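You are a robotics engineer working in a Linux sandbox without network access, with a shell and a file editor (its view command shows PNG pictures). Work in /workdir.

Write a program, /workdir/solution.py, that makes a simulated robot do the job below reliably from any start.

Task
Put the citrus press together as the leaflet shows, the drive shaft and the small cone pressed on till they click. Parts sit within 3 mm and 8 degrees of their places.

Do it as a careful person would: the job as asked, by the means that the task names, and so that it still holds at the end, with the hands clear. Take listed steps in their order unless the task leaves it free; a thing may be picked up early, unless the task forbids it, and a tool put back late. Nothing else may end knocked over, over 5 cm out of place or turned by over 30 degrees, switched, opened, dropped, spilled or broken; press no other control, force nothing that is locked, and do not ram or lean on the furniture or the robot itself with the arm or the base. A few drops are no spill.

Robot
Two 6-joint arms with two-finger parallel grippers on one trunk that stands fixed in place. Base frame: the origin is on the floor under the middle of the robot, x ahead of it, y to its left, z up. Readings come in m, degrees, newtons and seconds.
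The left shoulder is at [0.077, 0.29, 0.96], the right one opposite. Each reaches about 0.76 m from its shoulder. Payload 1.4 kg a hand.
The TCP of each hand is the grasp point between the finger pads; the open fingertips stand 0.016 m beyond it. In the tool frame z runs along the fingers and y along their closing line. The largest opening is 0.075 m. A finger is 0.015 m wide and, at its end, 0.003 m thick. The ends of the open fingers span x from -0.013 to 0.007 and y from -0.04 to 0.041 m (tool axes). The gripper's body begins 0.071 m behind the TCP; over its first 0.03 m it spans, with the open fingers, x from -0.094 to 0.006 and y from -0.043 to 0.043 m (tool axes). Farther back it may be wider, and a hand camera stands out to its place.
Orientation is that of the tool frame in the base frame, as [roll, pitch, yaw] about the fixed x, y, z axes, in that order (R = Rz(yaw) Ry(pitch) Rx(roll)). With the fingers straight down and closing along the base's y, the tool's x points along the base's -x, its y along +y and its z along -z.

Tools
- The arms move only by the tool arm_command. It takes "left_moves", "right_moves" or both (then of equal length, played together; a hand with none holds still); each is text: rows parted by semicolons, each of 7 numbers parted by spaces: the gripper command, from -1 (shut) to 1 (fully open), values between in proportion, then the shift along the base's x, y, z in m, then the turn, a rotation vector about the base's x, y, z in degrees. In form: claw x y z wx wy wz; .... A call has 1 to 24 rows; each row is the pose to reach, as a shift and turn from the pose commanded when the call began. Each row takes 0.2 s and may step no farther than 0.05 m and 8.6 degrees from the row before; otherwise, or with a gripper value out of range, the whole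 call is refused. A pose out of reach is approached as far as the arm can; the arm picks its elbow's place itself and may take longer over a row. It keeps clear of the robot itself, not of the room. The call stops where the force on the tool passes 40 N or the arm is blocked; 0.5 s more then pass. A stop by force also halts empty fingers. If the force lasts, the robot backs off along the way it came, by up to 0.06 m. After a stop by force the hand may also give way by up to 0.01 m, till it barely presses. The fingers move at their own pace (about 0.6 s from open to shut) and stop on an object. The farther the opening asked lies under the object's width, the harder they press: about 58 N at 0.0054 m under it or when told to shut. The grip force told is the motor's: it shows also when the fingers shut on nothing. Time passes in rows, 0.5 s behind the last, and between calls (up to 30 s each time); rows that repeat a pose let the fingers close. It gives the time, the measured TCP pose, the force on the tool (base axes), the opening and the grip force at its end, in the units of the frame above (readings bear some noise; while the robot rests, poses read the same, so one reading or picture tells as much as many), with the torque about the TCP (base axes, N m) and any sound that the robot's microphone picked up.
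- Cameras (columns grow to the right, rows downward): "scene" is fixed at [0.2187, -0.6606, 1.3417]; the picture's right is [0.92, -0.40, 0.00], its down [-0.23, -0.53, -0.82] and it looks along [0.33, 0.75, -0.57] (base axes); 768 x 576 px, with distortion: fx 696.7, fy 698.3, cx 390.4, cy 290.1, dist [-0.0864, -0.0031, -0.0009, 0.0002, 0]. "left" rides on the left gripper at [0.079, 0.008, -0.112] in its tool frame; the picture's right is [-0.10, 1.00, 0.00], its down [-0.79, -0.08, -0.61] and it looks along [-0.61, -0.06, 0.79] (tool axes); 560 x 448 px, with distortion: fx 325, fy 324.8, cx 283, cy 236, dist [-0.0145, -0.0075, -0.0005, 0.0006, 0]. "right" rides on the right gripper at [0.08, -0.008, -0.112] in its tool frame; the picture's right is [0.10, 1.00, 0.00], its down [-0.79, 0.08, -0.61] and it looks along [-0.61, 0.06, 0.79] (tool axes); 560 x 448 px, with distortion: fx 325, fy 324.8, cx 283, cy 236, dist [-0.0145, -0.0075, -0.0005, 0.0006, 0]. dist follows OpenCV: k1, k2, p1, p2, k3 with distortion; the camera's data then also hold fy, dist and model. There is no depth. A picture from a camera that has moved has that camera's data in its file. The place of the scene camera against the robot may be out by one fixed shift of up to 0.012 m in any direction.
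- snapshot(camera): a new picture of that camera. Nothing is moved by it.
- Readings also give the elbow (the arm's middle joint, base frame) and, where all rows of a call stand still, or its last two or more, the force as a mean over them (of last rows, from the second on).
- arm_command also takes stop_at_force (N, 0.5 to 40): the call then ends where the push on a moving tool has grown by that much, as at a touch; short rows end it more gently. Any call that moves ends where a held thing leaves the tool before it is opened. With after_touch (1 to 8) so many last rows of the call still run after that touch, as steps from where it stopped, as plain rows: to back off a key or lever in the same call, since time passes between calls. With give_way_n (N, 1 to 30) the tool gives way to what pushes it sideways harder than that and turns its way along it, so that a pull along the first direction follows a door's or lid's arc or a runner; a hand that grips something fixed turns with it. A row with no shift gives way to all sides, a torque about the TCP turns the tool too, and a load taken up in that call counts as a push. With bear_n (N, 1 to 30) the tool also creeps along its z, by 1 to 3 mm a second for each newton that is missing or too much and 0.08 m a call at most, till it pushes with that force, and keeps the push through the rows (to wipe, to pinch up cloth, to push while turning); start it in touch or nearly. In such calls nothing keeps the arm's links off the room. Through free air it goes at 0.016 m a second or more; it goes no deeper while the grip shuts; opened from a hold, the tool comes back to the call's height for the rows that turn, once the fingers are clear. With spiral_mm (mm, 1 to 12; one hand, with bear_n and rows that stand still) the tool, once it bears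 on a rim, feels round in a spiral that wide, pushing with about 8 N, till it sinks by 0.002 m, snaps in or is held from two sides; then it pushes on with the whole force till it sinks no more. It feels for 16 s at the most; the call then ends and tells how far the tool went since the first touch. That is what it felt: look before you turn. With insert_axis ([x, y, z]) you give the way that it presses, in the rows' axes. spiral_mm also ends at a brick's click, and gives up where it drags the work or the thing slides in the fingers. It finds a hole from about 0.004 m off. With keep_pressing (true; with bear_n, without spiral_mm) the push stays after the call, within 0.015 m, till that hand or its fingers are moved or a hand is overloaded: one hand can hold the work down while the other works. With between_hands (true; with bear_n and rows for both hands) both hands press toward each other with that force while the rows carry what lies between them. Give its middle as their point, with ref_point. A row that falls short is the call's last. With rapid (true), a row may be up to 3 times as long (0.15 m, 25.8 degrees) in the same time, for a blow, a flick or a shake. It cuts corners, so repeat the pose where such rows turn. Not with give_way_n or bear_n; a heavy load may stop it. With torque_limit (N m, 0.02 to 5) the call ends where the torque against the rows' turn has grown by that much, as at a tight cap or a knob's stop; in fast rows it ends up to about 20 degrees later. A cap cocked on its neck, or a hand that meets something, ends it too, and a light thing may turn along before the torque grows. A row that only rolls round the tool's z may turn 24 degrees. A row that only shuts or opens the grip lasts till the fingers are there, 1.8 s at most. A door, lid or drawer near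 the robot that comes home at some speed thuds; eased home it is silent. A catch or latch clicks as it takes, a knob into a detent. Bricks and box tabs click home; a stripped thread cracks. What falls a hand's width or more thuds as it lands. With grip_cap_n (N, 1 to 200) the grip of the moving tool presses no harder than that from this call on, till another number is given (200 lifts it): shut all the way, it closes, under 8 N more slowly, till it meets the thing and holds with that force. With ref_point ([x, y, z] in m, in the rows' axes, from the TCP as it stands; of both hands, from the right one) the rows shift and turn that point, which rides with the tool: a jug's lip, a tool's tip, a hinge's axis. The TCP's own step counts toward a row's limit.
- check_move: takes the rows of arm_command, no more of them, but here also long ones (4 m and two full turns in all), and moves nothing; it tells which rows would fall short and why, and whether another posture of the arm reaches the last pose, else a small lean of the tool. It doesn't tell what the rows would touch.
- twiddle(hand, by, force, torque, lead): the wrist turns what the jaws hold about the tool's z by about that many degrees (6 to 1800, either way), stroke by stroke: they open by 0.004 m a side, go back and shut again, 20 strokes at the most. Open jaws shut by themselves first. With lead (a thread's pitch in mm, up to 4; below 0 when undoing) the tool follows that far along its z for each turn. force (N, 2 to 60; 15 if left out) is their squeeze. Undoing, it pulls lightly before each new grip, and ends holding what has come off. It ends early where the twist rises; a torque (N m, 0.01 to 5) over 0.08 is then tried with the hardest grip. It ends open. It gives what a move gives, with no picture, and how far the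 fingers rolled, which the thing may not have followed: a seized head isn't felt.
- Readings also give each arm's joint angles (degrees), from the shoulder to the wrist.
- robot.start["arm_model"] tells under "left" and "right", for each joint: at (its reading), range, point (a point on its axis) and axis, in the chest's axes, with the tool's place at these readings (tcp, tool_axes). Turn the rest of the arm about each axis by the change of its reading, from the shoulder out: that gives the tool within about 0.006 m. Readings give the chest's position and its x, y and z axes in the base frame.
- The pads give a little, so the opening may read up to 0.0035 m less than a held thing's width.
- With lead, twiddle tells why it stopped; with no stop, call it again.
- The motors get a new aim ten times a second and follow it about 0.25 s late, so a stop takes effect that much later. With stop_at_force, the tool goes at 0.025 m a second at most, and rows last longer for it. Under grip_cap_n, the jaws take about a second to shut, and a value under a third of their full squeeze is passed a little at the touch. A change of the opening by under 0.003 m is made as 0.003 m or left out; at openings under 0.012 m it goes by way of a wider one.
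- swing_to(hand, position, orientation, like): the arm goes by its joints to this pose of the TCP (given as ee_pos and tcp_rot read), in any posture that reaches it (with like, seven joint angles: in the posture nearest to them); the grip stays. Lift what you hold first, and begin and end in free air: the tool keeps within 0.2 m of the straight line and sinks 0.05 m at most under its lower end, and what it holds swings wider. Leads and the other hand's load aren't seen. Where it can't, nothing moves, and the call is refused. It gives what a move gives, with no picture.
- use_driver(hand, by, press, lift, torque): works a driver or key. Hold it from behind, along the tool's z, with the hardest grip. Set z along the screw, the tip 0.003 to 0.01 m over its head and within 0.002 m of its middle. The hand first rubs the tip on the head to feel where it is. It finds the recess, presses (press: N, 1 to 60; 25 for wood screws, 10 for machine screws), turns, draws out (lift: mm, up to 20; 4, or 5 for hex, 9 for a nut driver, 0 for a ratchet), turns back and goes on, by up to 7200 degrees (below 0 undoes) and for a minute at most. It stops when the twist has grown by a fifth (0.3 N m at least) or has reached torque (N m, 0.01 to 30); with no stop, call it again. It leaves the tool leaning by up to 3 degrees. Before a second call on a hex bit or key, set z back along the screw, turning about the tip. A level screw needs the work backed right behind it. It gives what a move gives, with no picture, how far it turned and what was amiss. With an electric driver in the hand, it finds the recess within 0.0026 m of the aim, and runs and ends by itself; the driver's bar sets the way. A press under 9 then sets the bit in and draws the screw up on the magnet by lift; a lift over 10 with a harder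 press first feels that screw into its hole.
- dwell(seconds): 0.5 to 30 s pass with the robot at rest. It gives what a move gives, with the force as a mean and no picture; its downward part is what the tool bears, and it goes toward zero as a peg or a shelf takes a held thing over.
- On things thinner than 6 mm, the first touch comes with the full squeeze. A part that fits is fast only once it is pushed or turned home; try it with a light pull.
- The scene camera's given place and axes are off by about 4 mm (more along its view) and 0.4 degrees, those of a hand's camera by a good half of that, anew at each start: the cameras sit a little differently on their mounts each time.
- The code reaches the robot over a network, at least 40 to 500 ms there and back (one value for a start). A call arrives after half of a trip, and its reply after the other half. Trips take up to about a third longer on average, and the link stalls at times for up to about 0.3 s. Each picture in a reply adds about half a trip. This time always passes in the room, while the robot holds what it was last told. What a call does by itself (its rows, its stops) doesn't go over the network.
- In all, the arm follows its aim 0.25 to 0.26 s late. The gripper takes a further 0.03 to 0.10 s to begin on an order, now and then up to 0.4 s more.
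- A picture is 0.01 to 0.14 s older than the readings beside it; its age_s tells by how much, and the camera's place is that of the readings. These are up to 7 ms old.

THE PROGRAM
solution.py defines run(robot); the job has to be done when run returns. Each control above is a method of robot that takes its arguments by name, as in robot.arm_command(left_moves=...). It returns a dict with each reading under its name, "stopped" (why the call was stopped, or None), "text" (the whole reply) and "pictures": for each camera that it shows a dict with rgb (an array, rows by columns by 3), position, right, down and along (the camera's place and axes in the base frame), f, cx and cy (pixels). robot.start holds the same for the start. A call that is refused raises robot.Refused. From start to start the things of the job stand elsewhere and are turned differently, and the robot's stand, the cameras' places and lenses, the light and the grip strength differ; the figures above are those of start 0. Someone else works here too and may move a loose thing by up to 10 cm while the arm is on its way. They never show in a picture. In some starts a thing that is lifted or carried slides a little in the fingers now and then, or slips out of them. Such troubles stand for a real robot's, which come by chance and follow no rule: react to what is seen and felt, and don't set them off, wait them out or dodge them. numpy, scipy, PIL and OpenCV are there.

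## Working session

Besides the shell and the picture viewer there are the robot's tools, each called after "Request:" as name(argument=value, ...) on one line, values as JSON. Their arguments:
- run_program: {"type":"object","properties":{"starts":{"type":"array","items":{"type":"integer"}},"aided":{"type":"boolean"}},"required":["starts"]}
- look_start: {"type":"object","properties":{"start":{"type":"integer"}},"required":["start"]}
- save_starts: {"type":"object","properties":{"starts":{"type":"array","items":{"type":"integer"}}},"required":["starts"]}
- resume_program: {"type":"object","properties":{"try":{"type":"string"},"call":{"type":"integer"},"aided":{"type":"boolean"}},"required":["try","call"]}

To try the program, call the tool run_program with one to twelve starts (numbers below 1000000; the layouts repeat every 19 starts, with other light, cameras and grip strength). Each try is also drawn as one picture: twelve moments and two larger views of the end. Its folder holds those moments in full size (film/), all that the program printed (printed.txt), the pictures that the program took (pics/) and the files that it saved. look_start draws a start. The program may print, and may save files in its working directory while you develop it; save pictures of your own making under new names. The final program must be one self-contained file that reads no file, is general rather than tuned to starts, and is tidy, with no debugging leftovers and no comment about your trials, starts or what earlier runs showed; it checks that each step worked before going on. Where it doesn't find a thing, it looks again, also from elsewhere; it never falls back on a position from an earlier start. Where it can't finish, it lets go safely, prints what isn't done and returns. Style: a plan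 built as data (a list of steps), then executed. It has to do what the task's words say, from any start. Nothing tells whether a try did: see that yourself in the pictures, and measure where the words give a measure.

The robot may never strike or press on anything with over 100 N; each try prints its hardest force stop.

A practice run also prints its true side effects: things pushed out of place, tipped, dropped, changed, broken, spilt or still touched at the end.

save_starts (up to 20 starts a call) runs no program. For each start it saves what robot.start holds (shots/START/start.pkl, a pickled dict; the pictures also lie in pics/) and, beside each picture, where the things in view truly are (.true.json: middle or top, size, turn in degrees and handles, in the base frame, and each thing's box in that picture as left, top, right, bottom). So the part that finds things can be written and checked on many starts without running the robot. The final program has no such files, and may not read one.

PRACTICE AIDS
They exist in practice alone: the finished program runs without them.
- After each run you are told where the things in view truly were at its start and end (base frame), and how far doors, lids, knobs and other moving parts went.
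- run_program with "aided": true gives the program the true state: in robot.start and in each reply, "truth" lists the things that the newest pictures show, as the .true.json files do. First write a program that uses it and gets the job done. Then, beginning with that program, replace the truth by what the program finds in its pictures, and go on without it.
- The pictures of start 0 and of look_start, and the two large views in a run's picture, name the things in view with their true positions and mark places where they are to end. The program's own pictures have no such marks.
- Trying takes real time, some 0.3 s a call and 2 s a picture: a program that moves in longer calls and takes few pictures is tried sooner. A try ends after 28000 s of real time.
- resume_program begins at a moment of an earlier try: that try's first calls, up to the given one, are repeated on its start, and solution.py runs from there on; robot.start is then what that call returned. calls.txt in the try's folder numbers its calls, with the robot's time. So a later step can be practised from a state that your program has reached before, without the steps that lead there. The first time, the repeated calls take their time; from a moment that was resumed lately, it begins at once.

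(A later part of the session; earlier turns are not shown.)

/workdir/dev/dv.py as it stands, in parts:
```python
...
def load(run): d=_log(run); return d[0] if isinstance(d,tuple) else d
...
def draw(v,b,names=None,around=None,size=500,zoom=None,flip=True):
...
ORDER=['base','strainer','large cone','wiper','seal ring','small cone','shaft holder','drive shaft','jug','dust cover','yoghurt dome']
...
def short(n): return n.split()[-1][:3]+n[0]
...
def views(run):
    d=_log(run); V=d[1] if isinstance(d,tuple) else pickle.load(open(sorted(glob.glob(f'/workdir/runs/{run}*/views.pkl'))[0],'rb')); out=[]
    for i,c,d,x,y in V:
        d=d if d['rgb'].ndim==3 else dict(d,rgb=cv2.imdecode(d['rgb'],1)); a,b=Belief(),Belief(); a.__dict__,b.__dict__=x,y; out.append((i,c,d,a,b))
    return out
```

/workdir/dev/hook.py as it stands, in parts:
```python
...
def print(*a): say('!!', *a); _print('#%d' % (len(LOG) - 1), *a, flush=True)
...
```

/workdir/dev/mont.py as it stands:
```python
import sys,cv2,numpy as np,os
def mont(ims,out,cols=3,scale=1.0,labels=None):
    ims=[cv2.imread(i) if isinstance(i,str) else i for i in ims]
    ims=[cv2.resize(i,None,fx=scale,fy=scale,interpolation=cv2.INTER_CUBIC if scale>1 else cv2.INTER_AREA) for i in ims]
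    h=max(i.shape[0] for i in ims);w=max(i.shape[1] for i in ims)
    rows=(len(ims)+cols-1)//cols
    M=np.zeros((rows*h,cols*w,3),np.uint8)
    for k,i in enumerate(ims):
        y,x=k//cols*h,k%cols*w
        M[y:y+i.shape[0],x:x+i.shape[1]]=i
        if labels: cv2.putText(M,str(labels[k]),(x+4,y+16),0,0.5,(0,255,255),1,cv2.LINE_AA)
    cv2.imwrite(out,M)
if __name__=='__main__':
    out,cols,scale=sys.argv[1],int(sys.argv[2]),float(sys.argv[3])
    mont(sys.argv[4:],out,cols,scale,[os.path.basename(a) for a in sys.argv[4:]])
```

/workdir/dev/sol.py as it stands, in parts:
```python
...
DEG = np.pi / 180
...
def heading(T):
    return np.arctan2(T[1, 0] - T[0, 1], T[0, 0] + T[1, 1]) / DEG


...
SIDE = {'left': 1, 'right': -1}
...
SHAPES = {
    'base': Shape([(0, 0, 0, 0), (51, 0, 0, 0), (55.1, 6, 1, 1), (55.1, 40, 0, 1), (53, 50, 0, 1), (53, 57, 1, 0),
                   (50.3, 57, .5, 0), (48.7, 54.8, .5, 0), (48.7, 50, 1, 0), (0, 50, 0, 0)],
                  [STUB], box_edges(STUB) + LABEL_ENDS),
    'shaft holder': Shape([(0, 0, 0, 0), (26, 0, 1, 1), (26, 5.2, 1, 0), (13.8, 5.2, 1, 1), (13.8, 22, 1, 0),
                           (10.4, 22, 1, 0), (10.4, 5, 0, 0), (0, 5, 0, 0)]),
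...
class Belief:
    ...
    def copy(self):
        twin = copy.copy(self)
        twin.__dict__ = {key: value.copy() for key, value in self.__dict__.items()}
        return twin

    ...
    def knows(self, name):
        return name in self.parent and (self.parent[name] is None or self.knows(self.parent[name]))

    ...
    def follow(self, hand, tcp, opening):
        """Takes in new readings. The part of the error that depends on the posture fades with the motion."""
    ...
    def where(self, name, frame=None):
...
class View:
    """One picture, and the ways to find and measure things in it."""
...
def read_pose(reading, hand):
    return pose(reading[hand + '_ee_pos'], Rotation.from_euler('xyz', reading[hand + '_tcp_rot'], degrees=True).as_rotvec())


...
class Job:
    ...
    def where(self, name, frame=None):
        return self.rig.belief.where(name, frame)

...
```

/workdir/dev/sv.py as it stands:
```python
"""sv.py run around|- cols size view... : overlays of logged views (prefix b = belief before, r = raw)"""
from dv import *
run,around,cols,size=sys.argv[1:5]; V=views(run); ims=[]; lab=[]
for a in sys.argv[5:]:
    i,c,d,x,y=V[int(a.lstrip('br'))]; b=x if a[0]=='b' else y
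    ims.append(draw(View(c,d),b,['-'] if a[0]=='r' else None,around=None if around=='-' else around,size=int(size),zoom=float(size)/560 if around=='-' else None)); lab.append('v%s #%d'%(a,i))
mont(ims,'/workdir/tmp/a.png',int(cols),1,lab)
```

Request:
run_program(starts=[20,23,25,28,30,32,33,34,35,36,45,46])

```text
start 20: the program ran to its end; ended at 529 s after 346 calls; force stops 0; side effects: none; picture: runs/016_start20/film.png
truly, at the start (base frame, m): citrus press base middle [0.49, 0.028, 0.772], turned -96.0 degrees; seal ring middle [0.273, 0.258, 0.745], turned 71.0 degrees; juice jug middle [0.529, 0.18, 0.766], turned 50.0 degrees; pulp strainer middle [0.53, -0.117, 0.752], turned -94.0 degrees; pulp wiper middle [0.391, 0.195, 0.753], turned 95.0 degrees; large cone middle [0.296, -0.066, 0.765], turned -112.0 degrees; dust cover middle [0.407, -0.114, 0.787], turned -92.0 degrees; drive shaft middle [0.306, 0.172, 0.79], turned -93.0 degrees; small cone middle [0.368, 0.061, 0.759], turned -53.0 degrees; shaft holder middle [0.306, 0.172, 0.751], turned -93.0 degrees; clear dome middle [0.485, 0.355, 0.782], turned -90.0 degrees; green jar lid middle [0.315, 0.43, 0.746], turned -90.0 degrees; leaflet middle [0.669, 0.035, 0.885], turned -90.0 degrees; red jar lid middle [0.315, 0.52, 0.746], turned -90.0 degrees
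truly, at the end (base frame, m): citrus press base middle [0.49, 0.028, 0.772], turned -96.0 degrees; juice jug middle [0.489, 0.022, 0.816], turned -102.0 degrees; pulp strainer middle [0.489, 0.029, 0.847], turned -85.0 degrees; pulp wiper middle [0.49, 0.028, 0.855], turned 84.0 degrees; large cone middle [0.49, 0.029, 0.896], turned -88.0 degrees; dust cover middle [0.489, 0.029, 0.899], turned -84.0 degrees; green jar lid middle [0.315, 0.43, 0.746], turned -90.0 degrees; clear dome middle [0.485, 0.355, 0.782], turned -90.0 degrees; yoghurt maker middle [0.48, 0.575, 0.766], turned -90.0 degrees; shaft holder middle [0.305, 0.17, 0.751], turned -94.0 degrees; leaflet middle [0.669, 0.575, 0.885], turned -90.0 degrees
#346 The citrus press is together.

start 23: the program ran to its end; ended at 669 s after 356 calls; force stops 0; side effects: none; picture: runs/016_start23/film.png
truly, at the start (base frame, m): citrus press base middle [0.515, 0.027, 0.772], turned -88.0 degrees; seal ring middle [0.313, 0.173, 0.745], turned 157.0 degrees; juice jug middle [0.579, 0.18, 0.766], turned 50.0 degrees; pulp strainer middle [0.557, -0.11, 0.752], turned -91.0 degrees; pulp wiper middle [0.426, 0.158, 0.753], turned -65.0 degrees; large cone middle [0.395, 0.016, 0.765], turned -22.0 degrees; dust cover middle [0.437, -0.115, 0.787], turned -90.0 degrees; drive shaft middle [0.319, 0.099, 0.79], turned -100.0 degrees; small cone middle [0.324, -0.098, 0.759], turned -170.0 degrees; shaft holder middle [0.319, 0.099, 0.751], turned -100.0 degrees; clear dome middle [0.535, 0.355, 0.782], turned -90.0 degrees; green jar lid middle [0.365, 0.43, 0.746], turned -90.0 degrees; leaflet middle [0.719, 0.035, 0.885], turned -90.0 degrees
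truly, at the end (base frame, m): citrus press base middle [0.515, 0.027, 0.772], turned -88.0 degrees; seal ring middle [0.515, 0.027, 0.795], turned 138.0 degrees; juice jug middle [0.514, 0.021, 0.816], turned -91.0 degrees; pulp strainer middle [0.514, 0.027, 0.847], turned -103.0 degrees; pulp wiper middle [0.515, 0.027, 0.855], turned -88.0 degrees; large cone middle [0.515, 0.027, 0.896], turned -35.0 degrees; dust cover middle [0.514, 0.027, 0.899], turned -72.0 degrees; clear dome middle [0.535, 0.355, 0.782], turned -90.0 degrees; shaft holder middle [0.317, 0.1, 0.751], turned -100.0 degrees
#141 strainer: it does not look as it should
#356 The citrus press is together.

start 25: the program ran to its end; ended at 421 s after 256 calls; force stops 0; side effects: press seal is still touched; picture: runs/016_start25/film.png
truly, at the start (base frame, m): citrus press base middle [0.497, -0.081, 0.772], turned -97.0 degrees; seal ring middle [0.36, -0.092, 0.745], turned 125.0 degrees; juice jug middle [0.529, 0.08, 0.766], turned 50.0 degrees; pulp strainer middle [0.523, -0.215, 0.752], turned -87.0 degrees; pulp wiper middle [0.384, 0.057, 0.753], turned -83.0 degrees; large cone middle [0.281, -0.183, 0.765], turned -105.0 degrees; dust cover middle [0.397, -0.21, 0.787], turned -90.0 degrees; drive shaft middle [0.277, 0.047, 0.79], turned -65.0 degrees; small cone middle [0.258, -0.052, 0.759], turned 173.0 degrees; shaft holder middle [0.277, 0.047, 0.751], turned -65.0 degrees; clear dome middle [0.485, 0.255, 0.782], turned -90.0 degrees; green jar lid middle [0.315, 0.33, 0.746], turned -90.0 degrees; leaflet middle [0.669, -0.065, 0.885], turned -90.0 degrees; red jar lid middle [0.315, 0.42, 0.746], turned -90.0 degrees
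truly, at the end (base frame, m): citrus press base middle [0.481, -0.068, 0.772], turned -98.0 degrees; seal ring middle [0.242, 0.458, 0.958], turned -149.0 degrees; juice jug middle [0.529, 0.08, 0.766], turned 50.0 degrees; pulp strainer middle [0.523, -0.215, 0.752], turned -87.0 degrees; pulp wiper middle [0.384, 0.057, 0.753], turned -83.0 degrees; large cone middle [0.281, -0.183, 0.765], turned -105.0 degrees; dust cover middle [0.397, -0.21, 0.787], turned -90.0 degrees; drive shaft middle [0.481, -0.068, 0.836], turned -98.0 degrees; small cone middle [0.258, -0.052, 0.759], turned 173.0 degrees; red jar lid middle [0.315, 0.42, 0.746], turned -90.0 degrees; orange jar lid middle [0.315, 0.51, 0.746], turned -90.0 degrees; green jar lid middle [0.315, 0.33, 0.746], turned -90.0 degrees; yoghurt maker middle [0.48, 0.475, 0.766], turned -90.0 degrees; orange yoghurt jar middle [0.378, 0.68, 0.773], turned -90.0 degrees; blue yoghurt jar middle [0.46, 0.635, 0.773], turned -90.0 degrees; clear dome middle [0.485, 0.255, 0.782], turned -90.0 degrees
#114 seal ring: it does not go home
#140 seal ring: it does not go home
#160 seal ring: it does not go home
#180 seal ring: it does not go home
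#198 seal ring: it does not go home
#217 seal ring: it does not go home
#237 seal ring: it does not go home
#256 Not done: seal ring, jug, strainer, wiper, small cone, large cone, dust cover

start 28: the program ran to its end; ended at 513 s after 336 calls; force stops 0; side effects: none; picture: runs/016_start28/film.png
truly, at the start (base frame, m): citrus press base middle [0.534, 0.026, 0.772], turned -89.0 degrees; seal ring middle [0.309, 0.046, 0.745], turned 35.0 degrees; juice jug middle [0.578, 0.177, 0.766], turned 46.0 degrees; pulp strainer middle [0.571, -0.104, 0.752], turned -91.0 degrees; pulp wiper middle [0.44, 0.187, 0.753], turned -91.0 degrees; large cone middle [0.326, -0.107, 0.765], turned 28.0 degrees; dust cover middle [0.446, -0.102, 0.787], turned -87.0 degrees; drive shaft middle [0.335, 0.205, 0.79], turned -109.0 degrees; small cone middle [0.379, 0.09, 0.759], turned -21.0 degrees; shaft holder middle [0.335, 0.205, 0.751], turned -109.0 degrees; green jar lid middle [0.365, 0.43, 0.746], turned -90.0 degrees; clear dome middle [0.535, 0.355, 0.782], turned -90.0 degrees; red jar lid middle [0.365, 0.52, 0.746], turned -90.0 degrees
truly, at the end (base frame, m): citrus press base middle [0.533, 0.022, 0.772], turned -86.0 degrees; seal ring middle [0.532, 0.022, 0.795], turned -6.0 degrees; juice jug middle [0.533, 0.016, 0.816], turned -86.0 degrees; pulp strainer middle [0.532, 0.022, 0.847], turned -87.0 degrees; pulp wiper middle [0.533, 0.022, 0.855], turned -85.0 degrees; large cone middle [0.532, 0.022, 0.896], turned 58.0 degrees; dust cover middle [0.531, 0.023, 0.899], turned -71.0 degrees; green jar lid middle [0.365, 0.43, 0.746], turned -90.0 degrees; red jar lid middle [0.365, 0.52, 0.746], turned -90.0 degrees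; orange jar lid middle [0.365, 0.61, 0.746], turned -90.0 degrees; shaft holder middle [0.333, 0.205, 0.751], turned -108.0 degrees; clear dome middle [0.535, 0.355, 0.782], turned -90.0 degrees; yoghurt maker middle [0.53, 0.575, 0.766], turned -90.0 degrees; orange yoghurt jar middle [0.428, 0.78, 0.773], turned -90.0 degrees; blue yoghurt jar middle [0.51, 0.735, 0.773], turned -90.0 degrees
#336 The citrus press is together.

start 30: the program ran to its end; ended at 640 s after 327 calls; force stops 0; side effects: none; picture: runs/016_start30/film.png
truly, at the start (base frame, m): citrus press base middle [0.603, -0.026, 0.772], turned -96.0 degrees; seal ring middle [0.333, 0.182, 0.745], turned -53.0 degrees; juice jug middle [0.629, 0.13, 0.766], turned 50.0 degrees; pulp strainer middle [0.612, -0.17, 0.752], turned -89.0 degrees; pulp wiper middle [0.414, 0.239, 0.753], turned -92.0 degrees; large cone middle [0.369, -0.066, 0.765], turned -81.0 degrees; dust cover middle [0.472, -0.052, 0.787], turned -90.0 degrees; drive shaft middle [0.409, 0.11, 0.79], turned -103.0 degrees; small cone middle [0.484, -0.17, 0.759], turned -114.0 degrees; shaft holder middle [0.409, 0.11, 0.751], turned -103.0 degrees; green jar lid middle [0.415, 0.38, 0.746], turned -90.0 degrees; clear dome middle [0.585, 0.305, 0.782], turned -90.0 degrees; red jar lid middle [0.415, 0.47, 0.746], turned -90.0 degrees; orange jar lid middle [0.415, 0.56, 0.746], turned -90.0 degrees
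truly, at the end (base frame, m): citrus press base middle [0.602, -0.028, 0.772], turned -95.0 degrees; seal ring middle [0.336, 0.185, 0.745], turned -56.0 degrees; juice jug middle [0.629, 0.13, 0.766], turned 50.0 degrees; pulp strainer middle [0.612, -0.17, 0.752], turned -89.0 degrees; pulp wiper middle [0.414, 0.239, 0.753], turned -92.0 degrees; large cone middle [0.369, -0.066, 0.765], turned -81.0 degrees; dust cover middle [0.472, -0.052, 0.787], turned -90.0 degrees; drive shaft middle [0.602, -0.028, 0.836], turned -96.0 degrees; small cone middle [0.484, -0.17, 0.759], turned -114.0 degrees; red jar lid middle [0.415, 0.47, 0.746], turned -90.0 degrees; green jar lid middle [0.415, 0.38, 0.746], turned -90.0 degrees; orange jar lid middle [0.415, 0.56, 0.746], turned -90.0 degrees; yoghurt maker middle [0.58, 0.525, 0.766], turned -90.0 degrees; clear dome middle [0.585, 0.305, 0.782], turned -90.0 degrees; shaft holder middle [0.408, 0.111, 0.751], turned -103.0 degrees; blue yoghurt jar middle [0.56, 0.685, 0.773], turned -90.0 degrees
#107 seal ring: it does not find its way in
#145 seal ring: it does not find its way in
#177 seal ring: it does not find its way in
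#208 seal ring: it does not find its way in
#242 seal ring: it does not find its way in
#276 seal ring: it does not find its way in
#308 seal ring: it does not find its way in
#327 Not done: seal ring, jug, strainer, wiper, small cone, large cone, dust cover

start 32: the program ran to its end; ended at 645 s after 368 calls; force stops 0; side effects: none; picture: runs/016_start32/film.png
truly, at the start (base frame, m): citrus press base middle [0.417, -0.027, 0.772], turned -88.0 degrees; seal ring middle [0.326, -0.032, 0.745], turned -168.0 degrees; juice jug middle [0.479, 0.13, 0.766], turned 50.0 degrees; pulp strainer middle [0.467, -0.178, 0.752], turned 91.0 degrees; pulp wiper middle [0.274, 0.16, 0.753], turned -5.0 degrees; large cone middle [0.219, -0.178, 0.765], turned 81.0 degrees; dust cover middle [0.346, -0.16, 0.787], turned -91.0 degrees; drive shaft middle [0.278, 0.053, 0.79], turned -63.0 degrees; small cone middle [0.232, -0.031, 0.759], turned 98.0 degrees; shaft holder middle [0.278, 0.053, 0.751], turned -63.0 degrees; clear dome middle [0.435, 0.305, 0.782], turned -90.0 degrees; green jar lid middle [0.265, 0.38, 0.746], turned -90.0 degrees; leaflet middle [0.619, -0.015, 0.885], turned -90.0 degrees; red jar lid middle [0.265, 0.47, 0.746], turned -90.0 degrees; yoghurt maker middle [0.43, 0.525, 0.766], turned -90.0 degrees
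truly, at the end (base frame, m): citrus press base middle [0.417, -0.027, 0.772], turned -88.0 degrees; juice jug middle [0.417, -0.033, 0.816], turned -89.0 degrees; pulp strainer middle [0.417, -0.028, 0.847], turned 107.0 degrees; pulp wiper middle [0.417, -0.028, 0.855], turned -87.0 degrees; large cone middle [0.417, -0.028, 0.896], turned 7.0 degrees; dust cover middle [0.416, -0.028, 0.899], turned -90.0 degrees; drive shaft middle [0.417, -0.027, 0.836], turned -88.0 degrees; small cone middle [0.417, -0.027, 0.887], turned -176.0 degrees; red jar lid middle [0.265, 0.47, 0.746], turned -90.0 degrees; green jar lid middle [0.265, 0.38, 0.746], turned -90.0 degrees; orange jar lid middle [0.265, 0.56, 0.746], turned -90.0 degrees; yoghurt maker middle [0.43, 0.525, 0.766], turned -90.0 degrees; clear dome middle [0.435, 0.305, 0.782], turned -90.0 degrees; blue yoghurt jar middle [0.41, 0.685, 0.773], turned -90.0 degrees; leaflet middle [0.619, 0.525, 0.885], turned -90.0 degrees; green yoghurt jar middle [0.495, 0.685, 0.773], turned -90.0 degrees
#368 The citrus press is together.

start 33: the program ran to its end; ended at 635 s after 344 calls; force stops 0; side effects: none; picture: runs/016_start33/film.png
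truly, at the start (base frame, m): citrus press base middle [0.415, 0.085, 0.772], turned -90.0 degrees; seal ring middle [0.261, 0.318, 0.745], turned -6.0 degrees; juice jug middle [0.479, 0.23, 0.766], turned 50.0 degrees; pulp strainer middle [0.47, -0.047, 0.752], turned -99.0 degrees; pulp wiper middle [0.341, 0.202, 0.753], turned -89.0 degrees; large cone middle [0.217, -0.05, 0.765], turned -16.0 degrees; dust cover middle [0.331, -0.055, 0.787], turned 90.0 degrees; drive shaft middle [0.25, 0.193, 0.79], turned -106.0 degrees; small cone middle [0.287, 0.067, 0.759], turned -117.0 degrees; shaft holder middle [0.25, 0.193, 0.751], turned -106.0 degrees; clear dome middle [0.435, 0.405, 0.782], turned -90.0 degrees; leaflet middle [0.619, 0.085, 0.885], turned -90.0 degrees; green jar lid middle [0.265, 0.48, 0.746], turned -90.0 degrees
truly, at the end (base frame, m): citrus press base middle [0.415, 0.085, 0.772], turned -90.0 degrees; seal ring middle [0.415, 0.086, 0.795], turned -28.0 degrees; juice jug middle [0.414, 0.079, 0.816], turned -97.0 degrees; pulp strainer middle [0.415, 0.086, 0.847], turned -85.0 degrees; pulp wiper middle [0.415, 0.085, 0.855], turned -90.0 degrees; large cone middle [0.415, 0.086, 0.896], turned -146.0 degrees; dust cover middle [0.414, 0.087, 0.899], turned 120.0 degrees; drive shaft middle [0.415, 0.085, 0.836], turned -178.0 degrees; green jar lid middle [0.265, 0.48, 0.746], turned -90.0 degrees; clear dome middle [0.435, 0.405, 0.782], turned -90.0 degrees; yoghurt maker middle [0.43, 0.625, 0.766], turned -90.0 degrees; shaft holder middle [0.25, 0.19, 0.751], turned -107.0 degrees; leaflet middle [0.619, 0.625, 0.885], turned -90.0 degrees
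#51 seal ring: it is not where it was
#344 The citrus press is together.

start 34: the program ran to its end; ended at 655 s after 389 calls; force stops 0; side effects: none; picture: runs/016_start34/film.png
truly, at the start (base frame, m): citrus press base middle [0.485, -0.123, 0.772], turned -84.0 degrees; seal ring middle [0.308, -0.077, 0.745], turned -170.0 degrees; juice jug middle [0.529, 0.03, 0.766], turned 50.0 degrees; pulp strainer middle [0.53, -0.26, 0.752], turned -90.0 degrees; pulp wiper middle [0.389, -0.007, 0.753], turned -88.0 degrees; large cone middle [0.28, -0.266, 0.765], turned -48.0 degrees; dust cover middle [0.397, -0.26, 0.787], turned -90.0 degrees; drive shaft middle [0.293, 0.014, 0.79], turned -113.0 degrees; small cone middle [0.352, -0.158, 0.759], turned -9.0 degrees; shaft holder middle [0.293, 0.014, 0.751], turned -113.0 degrees; green jar lid middle [0.315, 0.28, 0.746], turned -90.0 degrees; clear dome middle [0.485, 0.205, 0.782], turned -90.0 degrees; leaflet middle [0.669, -0.115, 0.885], turned -90.0 degrees; red jar lid middle [0.315, 0.37, 0.746], turned -90.0 degrees
truly, at the end (base frame, m): citrus press base middle [0.485, -0.123, 0.772], turned -84.0 degrees; juice jug middle [0.486, -0.129, 0.816], turned -80.0 degrees; pulp strainer middle [0.484, -0.123, 0.847], turned -99.0 degrees; pulp wiper middle [0.485, -0.122, 0.855], turned -86.0 degrees; dust cover middle [0.484, -0.123, 0.899], turned -86.0 degrees; drive shaft middle [0.485, -0.123, 0.836], turned -176.0 degrees; small cone middle [0.485, -0.123, 0.887], turned 6.0 degrees; red jar lid middle [0.315, 0.37, 0.746], turned -90.0 degrees; green jar lid middle [0.315, 0.28, 0.746], turned -90.0 degrees; orange yoghurt jar middle [0.378, 0.63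, 0.773], turned -90.0 degrees; yoghurt maker middle [0.48, 0.425, 0.766], turned -90.0 degrees; blue yoghurt jar middle [0.46, 0.585, 0.773], turned -90.0 degrees; green yoghurt jar middle [0.545, 0.585, 0.773], turned -90.0 degrees; clear dome middle [0.485, 0.205, 0.782], turned -90.0 degrees; leaflet middle [0.669, 0.425, 0.885], turned -90.0 degrees
#294 small cone: it does not go home
#389 The citrus press is together.

start 35: the program ran to its end; ended at 745 s after 357 calls; force stops 0; side effects: none; picture: runs/016_start35/film.png
truly, at the start (base frame, m): citrus press base middle [0.515, 0.035, 0.772], turned -90.0 degrees; seal ring middle [0.323, 0.254, 0.745], turned -90.0 degrees; juice jug middle [0.579, 0.18, 0.766], turned 50.0 degrees; pulp strainer middle [0.522, -0.108, 0.752], turned 162.0 degrees; pulp wiper middle [0.445, 0.18, 0.753], turned -90.0 degrees; large cone middle [0.324, 0.002, 0.765], turned -85.0 degrees; dust cover middle [0.374, -0.099, 0.787], turned 87.0 degrees; drive shaft middle [0.362, 0.17, 0.79], turned -100.0 degrees; small cone middle [0.408, 0.081, 0.759], turned 132.0 degrees; shaft holder middle [0.362, 0.17, 0.751], turned -100.0 degrees; clear dome middle [0.535, 0.355, 0.782], turned -90.0 degrees; green jar lid middle [0.365, 0.43, 0.746], turned -90.0 degrees; red jar lid middle [0.365, 0.52, 0.746], turned -90.0 degrees; leaflet middle [0.719, 0.035, 0.885], turned -90.0 degrees
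truly, at the end (base frame, m): citrus press base middle [0.515, 0.038, 0.772], turned -88.0 degrees; seal ring middle [0.514, 0.038, 0.795], turned -80.0 degrees; juice jug middle [0.514, 0.031, 0.816], turned -90.0 degrees; pulp strainer middle [0.514, 0.038, 0.847], turned 164.0 degrees; pulp wiper middle [0.514, 0.038, 0.855], turned -88.0 degrees; large cone middle [0.324, 0.002, 0.765], turned -85.0 degrees; dust cover middle [0.374, -0.099, 0.787], turned 87.0 degrees; drive shaft middle [0.515, 0.038, 0.836], turned -87.0 degrees; small cone middle [0.515, 0.038, 0.887], turned 94.0 degrees; leaflet middle [0.719, 0.035, 0.885], turned -90.0 degrees; shaft holder middle [0.361, 0.17, 0.751], turned -100.0 degrees; clear dome middle [0.535, 0.355, 0.782], turned -90.0 degrees; green jar lid middle [0.365, 0.43, 0.746], turned -90.0 degrees
#86 seal ring: it slipped out of the fingers
#126 seal ring: the seal ring is nowhere to be seen
#354 small cone: the arm cannot get there
Traceback (most recent call last):
  File "solution.py", line 1892, in run
    try: _run(Proxy(robot))
         ~~~~^^^^^^^^^^^^^^
  File "solution.py", line 1820, in run
    if not job.carry_out(step):
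           ~~~~~~~~~~~~~^^^^^^
  File "solution.py", line 1852, in g
    r = f(s, *a, **k)
  File "solution.py", line 1794, in carry_out
    self.fetch(step)
    ~~~~~~~~~~^^^^^^
  File "solution.py", line 1575, in fetch
    problem = rig.belief, rig.bounds, step, self.site(self.seat()), self.heading_known, self.failed
                                            ~~~~~~~~~^^^^^^^^^^^^^
  File "solution.py", line 1522, in site
    return Site(self.rig.belief, self.rig.bounds, self.step, self.goal(target), self.headroom(target))
  File "solution.py", line 1050, in __init__
    self.spaces[hand] = Space(alone, bounds, hand)
                        ~~~~~^^^^^^^^^^^^^^^^^^^^^
  File "solution.py", line 955, in __init__
    for owner, shape, T in belief.bodies() if owner != hand and owner not in held]
                           ~~~~~~~~~~~~~^^
  File "solution.py", line 539, in bodies
    found = [(name, SHAPES[name], self.where(name)) for name in self.things()] + [('stand', STAND, np.eye(4))]
                                  ~~~~~~~~~~^^^^^^
  File "solution.py", line 475, in where
    return self.where(self.parent[name]) @ self.local[name] if name else np.eye(4)
           ~~~~~~~~~~^^^^^^^^^^^^^^^^^^^
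  File "solution.py", line 472, in where
    return self.tcp_at(name, self.joints[name])
                             ~~~~~~~~~~~^^^^^^
KeyError: 'left'

start 36: the program ran to its end; ended at 664 s after 420 calls; force stops 0; side effects: none; picture: runs/016_start36/film.png
truly, at the start (base frame, m): citrus press base middle [0.395, -0.041, 0.772], turned 0.0 degrees; seal ring middle [0.498, -0.054, 0.745], turned 152.0 degrees; juice jug middle [0.529, 0.13, 0.766], turned 50.0 degrees; pulp strainer middle [0.525, -0.191, 0.752], turned 93.0 degrees; pulp wiper middle [0.363, 0.154, 0.753], turned -88.0 degrees; large cone middle [0.278, -0.173, 0.765], turned 135.0 degrees; dust cover middle [0.397, -0.16, 0.787], turned -90.0 degrees; drive shaft middle [0.267, 0.146, 0.79], turned -118.0 degrees; small cone middle [0.284, 0.044, 0.759], turned 51.0 degrees; shaft holder middle [0.267, 0.146, 0.751], turned -118.0 degrees; clear dome middle [0.485, 0.305, 0.782], turned -90.0 degrees; green jar lid middle [0.315, 0.38, 0.746], turned -90.0 degrees; red jar lid middle [0.315, 0.47, 0.746], turned -90.0 degrees; leaflet middle [0.669, -0.015, 0.885], turned -90.0 degrees
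truly, at the end (base frame, m): citrus press base middle [0.394, -0.041, 0.772], turned 2.0 degrees; seal ring middle [0.394, -0.04, 0.795], turned 102.0 degrees; juice jug middle [0.4, -0.04, 0.816], turned 2.0 degrees; pulp strainer middle [0.393, -0.041, 0.847], turned 109.0 degrees; pulp wiper middle [0.394, -0.041, 0.855], turned -86.0 degrees; large cone middle [0.394, -0.04, 0.896], turned 152.0 degrees; dust cover middle [0.393, -0.042, 0.899], turned -73.0 degrees; drive shaft middle [0.394, -0.041, 0.836], turned -177.0 degrees; clear dome middle [0.485, 0.305, 0.782], turned -90.0 degrees; leaflet middle [0.669, 0.525, 0.885], turned -90.0 degrees
#71 seal ring: it slipped out of the fingers
#134 jug: it is not where it was
#238 strainer: it does not find its way in
#420 The citrus press is together.

start 45: the program ran to its end; ended at 627 s after 360 calls; force stops 0; side effects: none; picture: runs/016_start45/film.png
truly, at the start (base frame, m): citrus press base middle [0.431, -0.024, 0.772], turned -89.0 degrees; seal ring middle [0.207, -0.105, 0.745], turned 31.0 degrees; juice jug middle [0.479, 0.13, 0.766], turned 50.0 degrees; pulp strainer middle [0.468, -0.174, 0.752], turned -87.0 degrees; pulp wiper middle [0.335, 0.104, 0.753], turned -81.0 degrees; large cone middle [0.219, -0.185, 0.765], turned 6.0 degrees; dust cover middle [0.339, -0.158, 0.787], turned -85.0 degrees; drive shaft middle [0.235, 0.07, 0.79], turned -113.0 degrees; small cone middle [0.247, -0.028, 0.759], turned -5.0 degrees; shaft holder middle [0.235, 0.07, 0.751], turned -113.0 degrees; clear dome middle [0.435, 0.305, 0.782], turned -90.0 degrees; green jar lid middle [0.265, 0.38, 0.746], turned -90.0 degrees; leaflet middle [0.619, -0.015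, 0.885], turned -90.0 degrees
truly, at the end (base frame, m): citrus press base middle [0.431, -0.023, 0.772], turned -89.0 degrees; seal ring middle [0.431, -0.023, 0.795], turned 152.0 degrees; juice jug middle [0.43, -0.03, 0.816], turned -94.0 degrees; pulp strainer middle [0.43, -0.024, 0.847], turned -73.0 degrees; pulp wiper middle [0.431, -0.023, 0.855], turned -88.0 degrees; large cone middle [0.431, -0.023, 0.896], turned 110.0 degrees; dust cover middle [0.43, -0.024, 0.899], turned -86.0 degrees; drive shaft middle [0.431, -0.023, 0.836], turned -178.0 degrees; small cone middle [0.431, -0.024, 0.887], turned 2.0 degrees; green jar lid middle [0.265, 0.38, 0.746], turned -90.0 degrees; yoghurt maker middle [0.43, 0.525, 0.766], turned -90.0 degrees; clear dome middle [0.435, 0.305, 0.782], turned -90.0 degrees; leaflet middle [0.619, 0.525, 0.885], turned -90.0 degrees
#360 The citrus press is together.

start 46: the program ran to its end; ended at 187 s after 71 calls; force stops 0; side effects: none; picture: runs/016_start46/film.png
truly, at the start (base frame, m): citrus press base middle [0.371, -0.076, 0.772], turned 92.0 degrees; seal ring middle [0.179, 0.053, 0.745], turned -178.0 degrees; juice jug middle [0.479, 0.08, 0.766], turned 50.0 degrees; pulp strainer middle [0.474, -0.223, 0.752], turned -86.0 degrees; pulp wiper middle [0.311, 0.076, 0.753], turned 68.0 degrees; large cone middle [0.223, -0.098, 0.765], turned 163.0 degrees; dust cover middle [0.33, -0.212, 0.787], turned -83.0 degrees; drive shaft middle [0.217, 0.122, 0.79], turned -84.0 degrees; small cone middle [0.224, -0.219, 0.759], turned 88.0 degrees; shaft holder middle [0.217, 0.122, 0.751], turned -84.0 degrees; clear dome middle [0.435, 0.255, 0.782], turned -90.0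 degrees; leaflet middle [0.619, -0.065, 0.885], turned -90.0 degrees; green jar lid middle [0.265, 0.33, 0.746], turned -90.0 degrees
truly, at the end (base frame, m): citrus press base middle [0.371, -0.076, 0.772], turned 92.0 degrees; seal ring middle [0.179, 0.053, 0.745], turned -178.0 degrees; juice jug middle [0.479, 0.08, 0.766], turned 50.0 degrees; pulp strainer middle [0.474, -0.223, 0.752], turned -86.0 degrees; pulp wiper middle [0.311, 0.076, 0.753], turned 68.0 degrees; large cone middle [0.223, -0.098, 0.765], turned 163.0 degrees; dust cover middle [0.33, -0.212, 0.787], turned -83.0 degrees; drive shaft middle [0.371, -0.076, 0.836], turned 6.0 degrees; small cone middle [0.224, -0.219, 0.759], turned 88.0 degrees; green jar lid middle [0.265, 0.33, 0.746], turned -90.0 degrees; yoghurt maker middle [0.43, 0.475, 0.766], turned -90.0 degrees; clear dome middle [0.435, 0.255, 0.782], turned -90.0 degrees; shaft holder middle [0.217, 0.122, 0.751], turned -84.0 degrees
#48 seal ring: the arm cannot get there
#51 seal ring: the arm cannot get there
#55 seal ring: the arm cannot get there
#59 seal ring: the arm cannot get there
#63 seal ring: the arm cannot get there
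#67 seal ring: the arm cannot get there
#70 seal ring: the arm cannot get there
#71 Not done: seal ring, jug, strainer, wiper, small cone, large cone, dust cover
```

```bash
cd /workdir
cat > tmp/d.sh <<'E'
#!/bin/bash
# d.sh run from to : detail lines between call numbers, without view lines unless V=1
awk -v a=$2 -v b=$3 '{n=substr($1,2)+0; if($1 ~ /^#/) keep=(n>=a&&n<=b); if(keep) print}' /workdir/runs/$1/detail.txt | { [ -n "$V" ] && cat || grep -v "^#[0-9]*  v[0-9]"; } | cut -c1-${W:-170}
E
chmod +x tmp/d.sh; for s in 20 23 28 32 33 34 35 36 45; do echo $s $(grep -h "SURVEY" runs/016_start$s/detail.txt | sed 's/.*head/head/') $(grep -h "DONE jug" runs/016_start$s/detail.txt | sed 's/.*head/jug head/; s/ t .*//'); done; tmp/d.sh 016_start25 45 141
```

```text
20 head -95.9 [] lead 58.602467 dome True jug head -1.8
23 head -87.6 [] lead 60.008156 dome True jug head -1.7
28 head -89.5 [] lead 87.802666 dome True jug head -0.4
32 head -87.9 [] lead 59.335426 dome True jug head -0.5
33 head -89.9 [] lead 98.9412 dome True jug head -0.4
34 head -84.0 [] lead 77.479935 dome True jug head 0.8
35 head -89.7 [] lead 94.76722 dome True jug head -0.5
36 head 6.4 [] lead 12.813478 dome True jug head -0.2
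45 head -89.4 [] lead 65.43616 dome True jug head -1.2
#47 DONE shad in base: [-0.3  0.3 49. ] tilt 0.1 head 90.2 t 100 real 224
#47 PICK seal ring left cost 2.7 yaw -45 lean 36 stop None
#62    in hand [ 7.2 -0.2 17.4] lean 35.8 w 28.1 f 0.5
#65    in hand [ 7.  -0.1 17.7] lean 35.6 w 28.1 f 1.1
#68   thread 98 True [ 0.7 97.   0.1]
#69    in hand [ 6.9 -0.1 17.9] lean 35.6 w 28.1 f 1.4
#73   thread 87 True [ 0.5 87.   0.2]
#75   thread 70.5 True [ 0.4 71.   0.2]
#76   refit seal ring 0.76
#76    in hand [ 8.7 -0.  14.8] lean 31.2 w 29.0 f 6.4
#81 l {} F [-1.1, 2.2, -0.4] w 0.0274 45.3 ['stopped in row 3 (left hand): the held thing left the tool; the commanded pose is now the measured one']
#84   thread 59.5 False [ 0.6 62.2  0.6]
#85   WIGGLE [ -1.1   0.4 -10.6   0.3   0.8   0.1]
#89   thread 70.5 True [ 0.8 78.7  0.3]
#90   refit seal ring 0.20
#90    in hand [ 8.7 -0.  14.8] lean 31.2 w 27.4 f 45.0
#103   thread 59.5 True [ 0.3 60.5  0.3]
#105   thread 3 False [ 0.5 59.6  0.4]
#106   WIGGLE [  1.9  -0.2 -34.1   0.5   1.4   0.4]
#109   thread 3 False [ 0.7 59.6  0.8]
#110   press 4 F [1.25, -1.63, 4.76] moved [-1.3 -0.1 -0.1  0.2 -0.1 -0.1]
#111   press 8 F [-0.44, 0.02, 7.84] moved [-1.2  0.3 -1.   0.4 -0.   0.1]
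#112   press 12 F [-1.07, -0.13, 11.72] moved [-1.7  1.2 -2.2  0.6  0.1  0.1]
#114   refit seal ring 0.44
#114    in hand [ 8.7 -0.  14.8] lean 31.2 w 27.4 f 45.4
#114 !! seal ring: it does not go home
#119   refit seal ring 0.19
#119    in hand [ 8.7 -0.  14.8] lean 31.2 w 27.4 f 45.7
#124   refit seal ring 0.25
#124    in hand [ 8.7 -0.  14.8] lean 31.2 w 27.4 f 44.9
#135   thread 3 False [1.6 4.2 0.5]
#136   press 4 F [1.03, -1.74, 3.68] moved [-0.2  0.4  0.   0.   0.1 -0. ]
#137   press 8 F [0.33, -0.94, 7.84] moved [-0.4  0.8 -0.8 -0.1  0.1 -0. ]
#138   press 12 F [-0.33, 0.34, 11.99] moved [-1.8  0.8 -1.2  0.5  0.1 -0.1]
#140   refit seal ring 0.31
#140    in hand [ 8.7 -0.  14.8] lean 31.2 w 27.4 f 45.6
#140 !! seal ring: it does not go home
```

```bash
cd /workdir/dev && python - <<'E'
from dv import *
for s in (20,33,45,34):
    V=views('016_start%d'%s); out=[]
    for k,(i,c,d,x,y) in enumerate(V):
        if y.parent.get('jug')=='base' and k%3==0: out.append('%d:%.0f/%.0f'%(i,heading(y.where('base')),heading(y.where('jug'))))
    print(s,' '.join(out))
E
python sv.py 016_start25 "seal ring" 6 270 $(python - <<'E'
import sys; sys.path.insert(0,'/workdir/dev')
from dv import *
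V=views('016_start25'); ks=[k for k,v in enumerate(V) if 62<=v[0]<=141 and v[4].knows('seal ring')]
print(' '.join('r%d'%k for k in ks[:9]),' '.join(str(k) for k in ks[:9]))
E
)
```

```text
20 141:-96/-98 154:-97/-98 176:-97/-98 197:-96/-98 213:-96/-98 232:-96/-98 245:-96/-98 255:-96/-98 281:-96/-98 294:-96/-98 313:-96/-98 333:-97/-98
33 136:-90/-91 150:-90/-91 163:-90/-91 180:-91/-91 194:-90/-91 212:-90/-91 220:-90/-91 243:-90/-91 256:-90/-90 276:-90/-90 295:-90/-90 310:-90/-90 329:-90/-90
45 168:-90/-91 181:-90/-91 202:-90/-91 215:-90/-91 235:-90/-91 247:-90/-91 256:-90/-91 278:-91/-91 295:-91/-91 306:-91/-91 328:-90/-90 339:-90/-90
34 176:-84/-83 189:-84/-83 215:-84/-83 226:-84/-83 249:-84/-84 262:-85/-84 269:-85/-84 299:-84/-84 308:-85/-85 328:-86/-85 342:-86/-86 359:-86/-86 379:-86/-86
```

View /workdir/tmp/a.png

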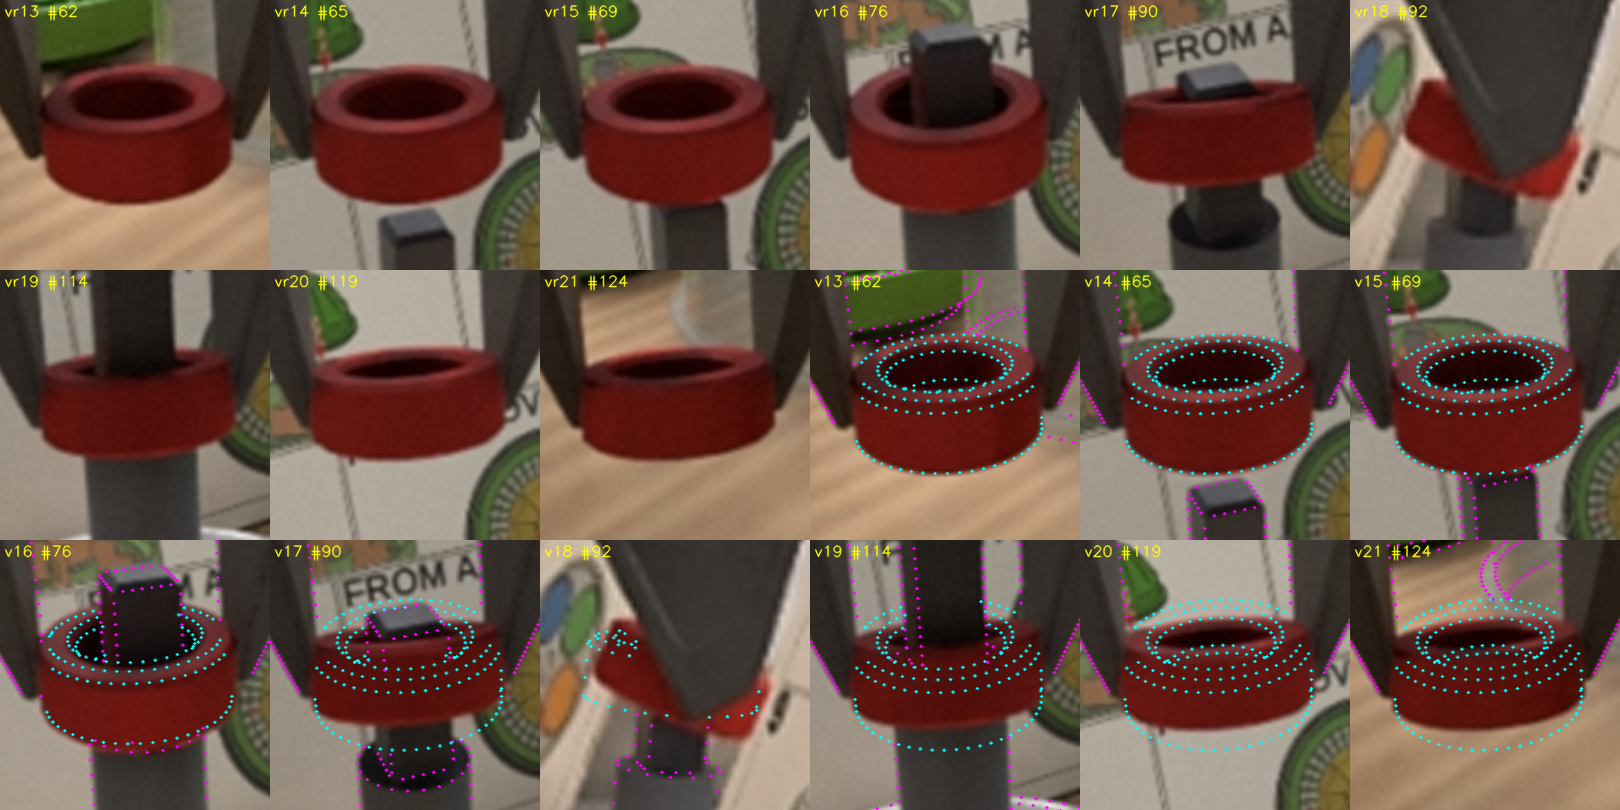

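```bash
cd /workdir && cat > tmp/r3.py <<'E'
import sys,re; sys.path.insert(0,'/workdir/dev')
from dv import *
for run in sys.argv[1:]:
    L=load(run); V=views(run)
    ks=[k for k,v in enumerate(V) if v[4].parent.get('seal ring') in SIDE and v[4].knows('base')]
    if not ks: continue
    b=V[ks[1]][4].copy(); h=b.parent['seal ring']; out=[]; last=None
    for i in range(V[ks[1]][0],len(L)):
        n,kw,o=L[i]
        if n!='arm_command' or h+'_moves' not in kw: continue
        b.follow(h,read_pose(o,h),0.028); T=b.where('seal ring','base'); w,f=o[h+'_grip_width']*1000,o[h+'_gripper_force']
        if w>35 or len(out)>17: break
        z=T[2,3]*1000
        if z<95 and (last is None or abs(z-last[0])>9 or abs(f-last[1])>2 or o['stopped']):
            out.append('%.0f:%.1f/%.0f%s'%(z,w,f,'!' if o['stopped'] else '')); last=z,f
    print(run[-2:],'lean %.0f'%(np.arctan2(-b.local['seal ring'][0,2],-b.local['seal ring'][2,2])/DEG),' '.join(out))
E
python tmp/r3.py 016_start{20,23,25,28,30,32,33,34,35,36,45} 015_start{22,24,26,31,37}; for s in 30 35 36; do echo == $s; W=130 tmp/d.sh 016_start$s 50 108 | grep -v "search" | tail -22; done
```

```text
20 lean 36 90:28.4/3 81:28.4/3 70:28.4/3 56:28.4/3
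23 lean 36 92:28.6/2 68:28.2/0! 58:28.2/1
25 lean 36 34:27.4/45 20:27.4/45 9:27.4/45 71:27.4/45 27:27.4/45 9:27.4/46 72:27.4/45 30:27.4/45 19:27.4/45 9:27.4/46 72:27.4/46 31:27.4/46 20:27.4/45 9:27.4/45 73:27.4/46 29:27.4/45 10:27.4/46 72:27.4/46
28 lean 36 72:28.0/0! 55:28.0/1
30 lean 43 29:27.5/55 18:27.5/55 8:27.5/54
32 lean 36 75:27.7/0! 59:28.1/1 48:28.1/1
33 lean 36 90:28.3/54 80:28.3/54 61:28.3/54 50:28.3/54
34 lean 36 91:29.3/12 80:29.3/12 70:29.3/13 60:29.3/12 48:29.3/12
35 lean 44 
36 lean 36 92:27.8/2! 80:27.5/1 65:27.7/1 55:27.7/0
45 lean -35 93:29.3/10 83:29.3/10 73:28.9/9 63:28.8/7 49:28.8/8
22 lean 36 91:28.5/3 81:28.5/3 70:28.5/2 55:28.5/2
24 lean 43 92:27.6/54 82:27.6/55 71:27.6/55 55:27.6/54
26 lean 50 
31 lean 36 94:28.1/51 83:28.1/50! 32:27.8/49 21:27.8/49 11:27.8/49 2:27.8/48
37 lean 36 95:29.2/8 85:29.2/8 74:29.2/8 63:29.2/7 52:29.2/8
== 30
#52 DONE shad in base: [ 0.2  0.5 49.4] tilt 0.3 head 179.6 t 126 real 276
#52 PICK seal ring right cost 2.9 yaw 60 lean 43 stop None
#68    in hand [ 7.7  0.  16.8] lean 42.6 w 28.2 f 0.6
#71    in hand [ 7.9  0.  16.5] lean 42.6 w 28.2 f 0.8
#74   thread 98 True [ 0.8 97.3  0.2]
#75    in hand [ 8.   0.  16.3] lean 42.8 w 28.2 f 0.8
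#83   thread 87 True [ 0.3 87.5  0.1]
#86   thread 70.5 True [ 0.6 67.1  0.2]
#87    in hand [ 8.5  0.  15.6] lean 43.1 w 27.9 f 56.2
#94   thread 59.5 False [ 0.5 65.7  0.6]
#95   WIGGLE [ -1.1   0.  -14.8  -0.1   0.6   0.1]
#98   thread 70.5 True [ 0.2 70.8  0.2]
#99    in hand [ 9.   0.  14.6] lean 44.5 w 27.5 f 55.6
#105   thread 59.5 False [ 1.4 67.   0.6]
#106   WIGGLE [ -0.7  -0.4 -10.8  -0.4   0.3   0. ]
#107 !! seal ring: it does not find its way in
== 35
#65    in hand [ 8.2  0.2 15.5] lean 43.4 w 28.5 f 1.3
#68    in hand [ 8.5  0.2 15. ] lean 43.5 w 28.5 f 1.0
#73   thread 98 True [ 1.7 98.5  0.2]
#74    in hand [ 8.7  0.1 14.7] lean 43.6 w 28.5 f 1.1
#83   thread 87 True [ 0.8 84.2  0.1]
#85   thread 70.5 True [ 1.  71.1  0.3]
#86   refit seal ring 0.41
#86 !! seal ring: it slipped out of the fingers
== 36
#50   press 10 F [1.22, 1.05, 10.09] moved [-0.5 -0.9 -0.7 -0.5  0.2 -0.1]
#51   press 16 F [0.72, 0.52, 16.18] moved [-1.4 -1.9 -1.7 -0.5  0.1 -0.3]
#52   press 21 F [-0.22, 0.69, 19.74] moved [-2.5 -3.  -2.4 -0.8  0.5 -0.3]
#53   press 26 F [1.76, 0.72, 19.4] moved [ -5.6  -5.  -14.7  -1.    1.8  -1.7]
#54 r {} F [2.8, 2.2, 23.8] w 0.017 52.2 ['heard: snap']
#54   press 31 F [3.23, 2.98, 24.27] moved [ -5.1  -5.3 -16.7  -1.1   2.1  -1.4]
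#55   home [ 0.7 -1.4  1.3]
#58   refit base 1.16
#58 DONE shad in base: [ 0.4  0.1 49. ] tilt 0.1 head -2.4 t 108 real 246
#58 PICK seal ring right cost 3.8 yaw 89 lean 36 stop None
#61   refit base 1.05
#71   refit seal ring 0.01
#71 !! seal ring: it slipped out of the fingers
#77 PICK seal ring right cost 5.3 yaw 89 lean 36 stop None
#93    in hand [ 6.6 -0.  17.3] lean 36.1 w 27.8 f 2.1
#96    in hand [ 7.   0.1 17.9] lean 36.2 w 27.8 f 1.9
#99   thread 98 True [ 1.7 96.2  0.4]
#100    in hand [ 7.1  0.  17.8] lean 36.2 w 27.8 f 1.5
#108   thread 87 True [ 0.4 86.4  0.2]
```

```bash
cd /workdir/dev && cat > ../tmp/rv.py <<'E'
"""rv.py part cols size run:from:to[:r]... crops round the believed part (before-belief if unknown after)"""
import sys; sys.path.insert(0,'/workdir/dev')
from dv import *
N=[n for n in ORDER if short(n)==sys.argv[1]][0]; ims=[]; lab=[]
for a in sys.argv[4:]:
    run,lo,hi,*m=a.split(':'); V=views(run); m=m[0] if m else 'o'
    for k,(i,c,d,x,y) in enumerate(V):
        b=y if y.knows(N) else x
        if int(lo)<=i<=int(hi) and b.knows(N):
            for mode in m: ims.append(draw(View(c,d),b,['-'] if mode=='r' else None,around=N,size=int(sys.argv[3]),zoom=int(sys.argv[3])/ (3.3*SHAPES[N].size*d['f']/np.linalg.norm(b.where(N,c+' lens')[:3,3])))); lab.append('%s #%d %s'%(run[-2:],i,c[0]))
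mont(ims,'/workdir/tmp/a.png',int(sys.argv[2]),1,lab)
E
python ../tmp/rv.py rins 6 270 016_start30:75:101:ro 016_start35:65:86:r 016_start35:74:74:o 016_start36:61:71:r 016_start36:71:71:o
```

```text
(no output)
```

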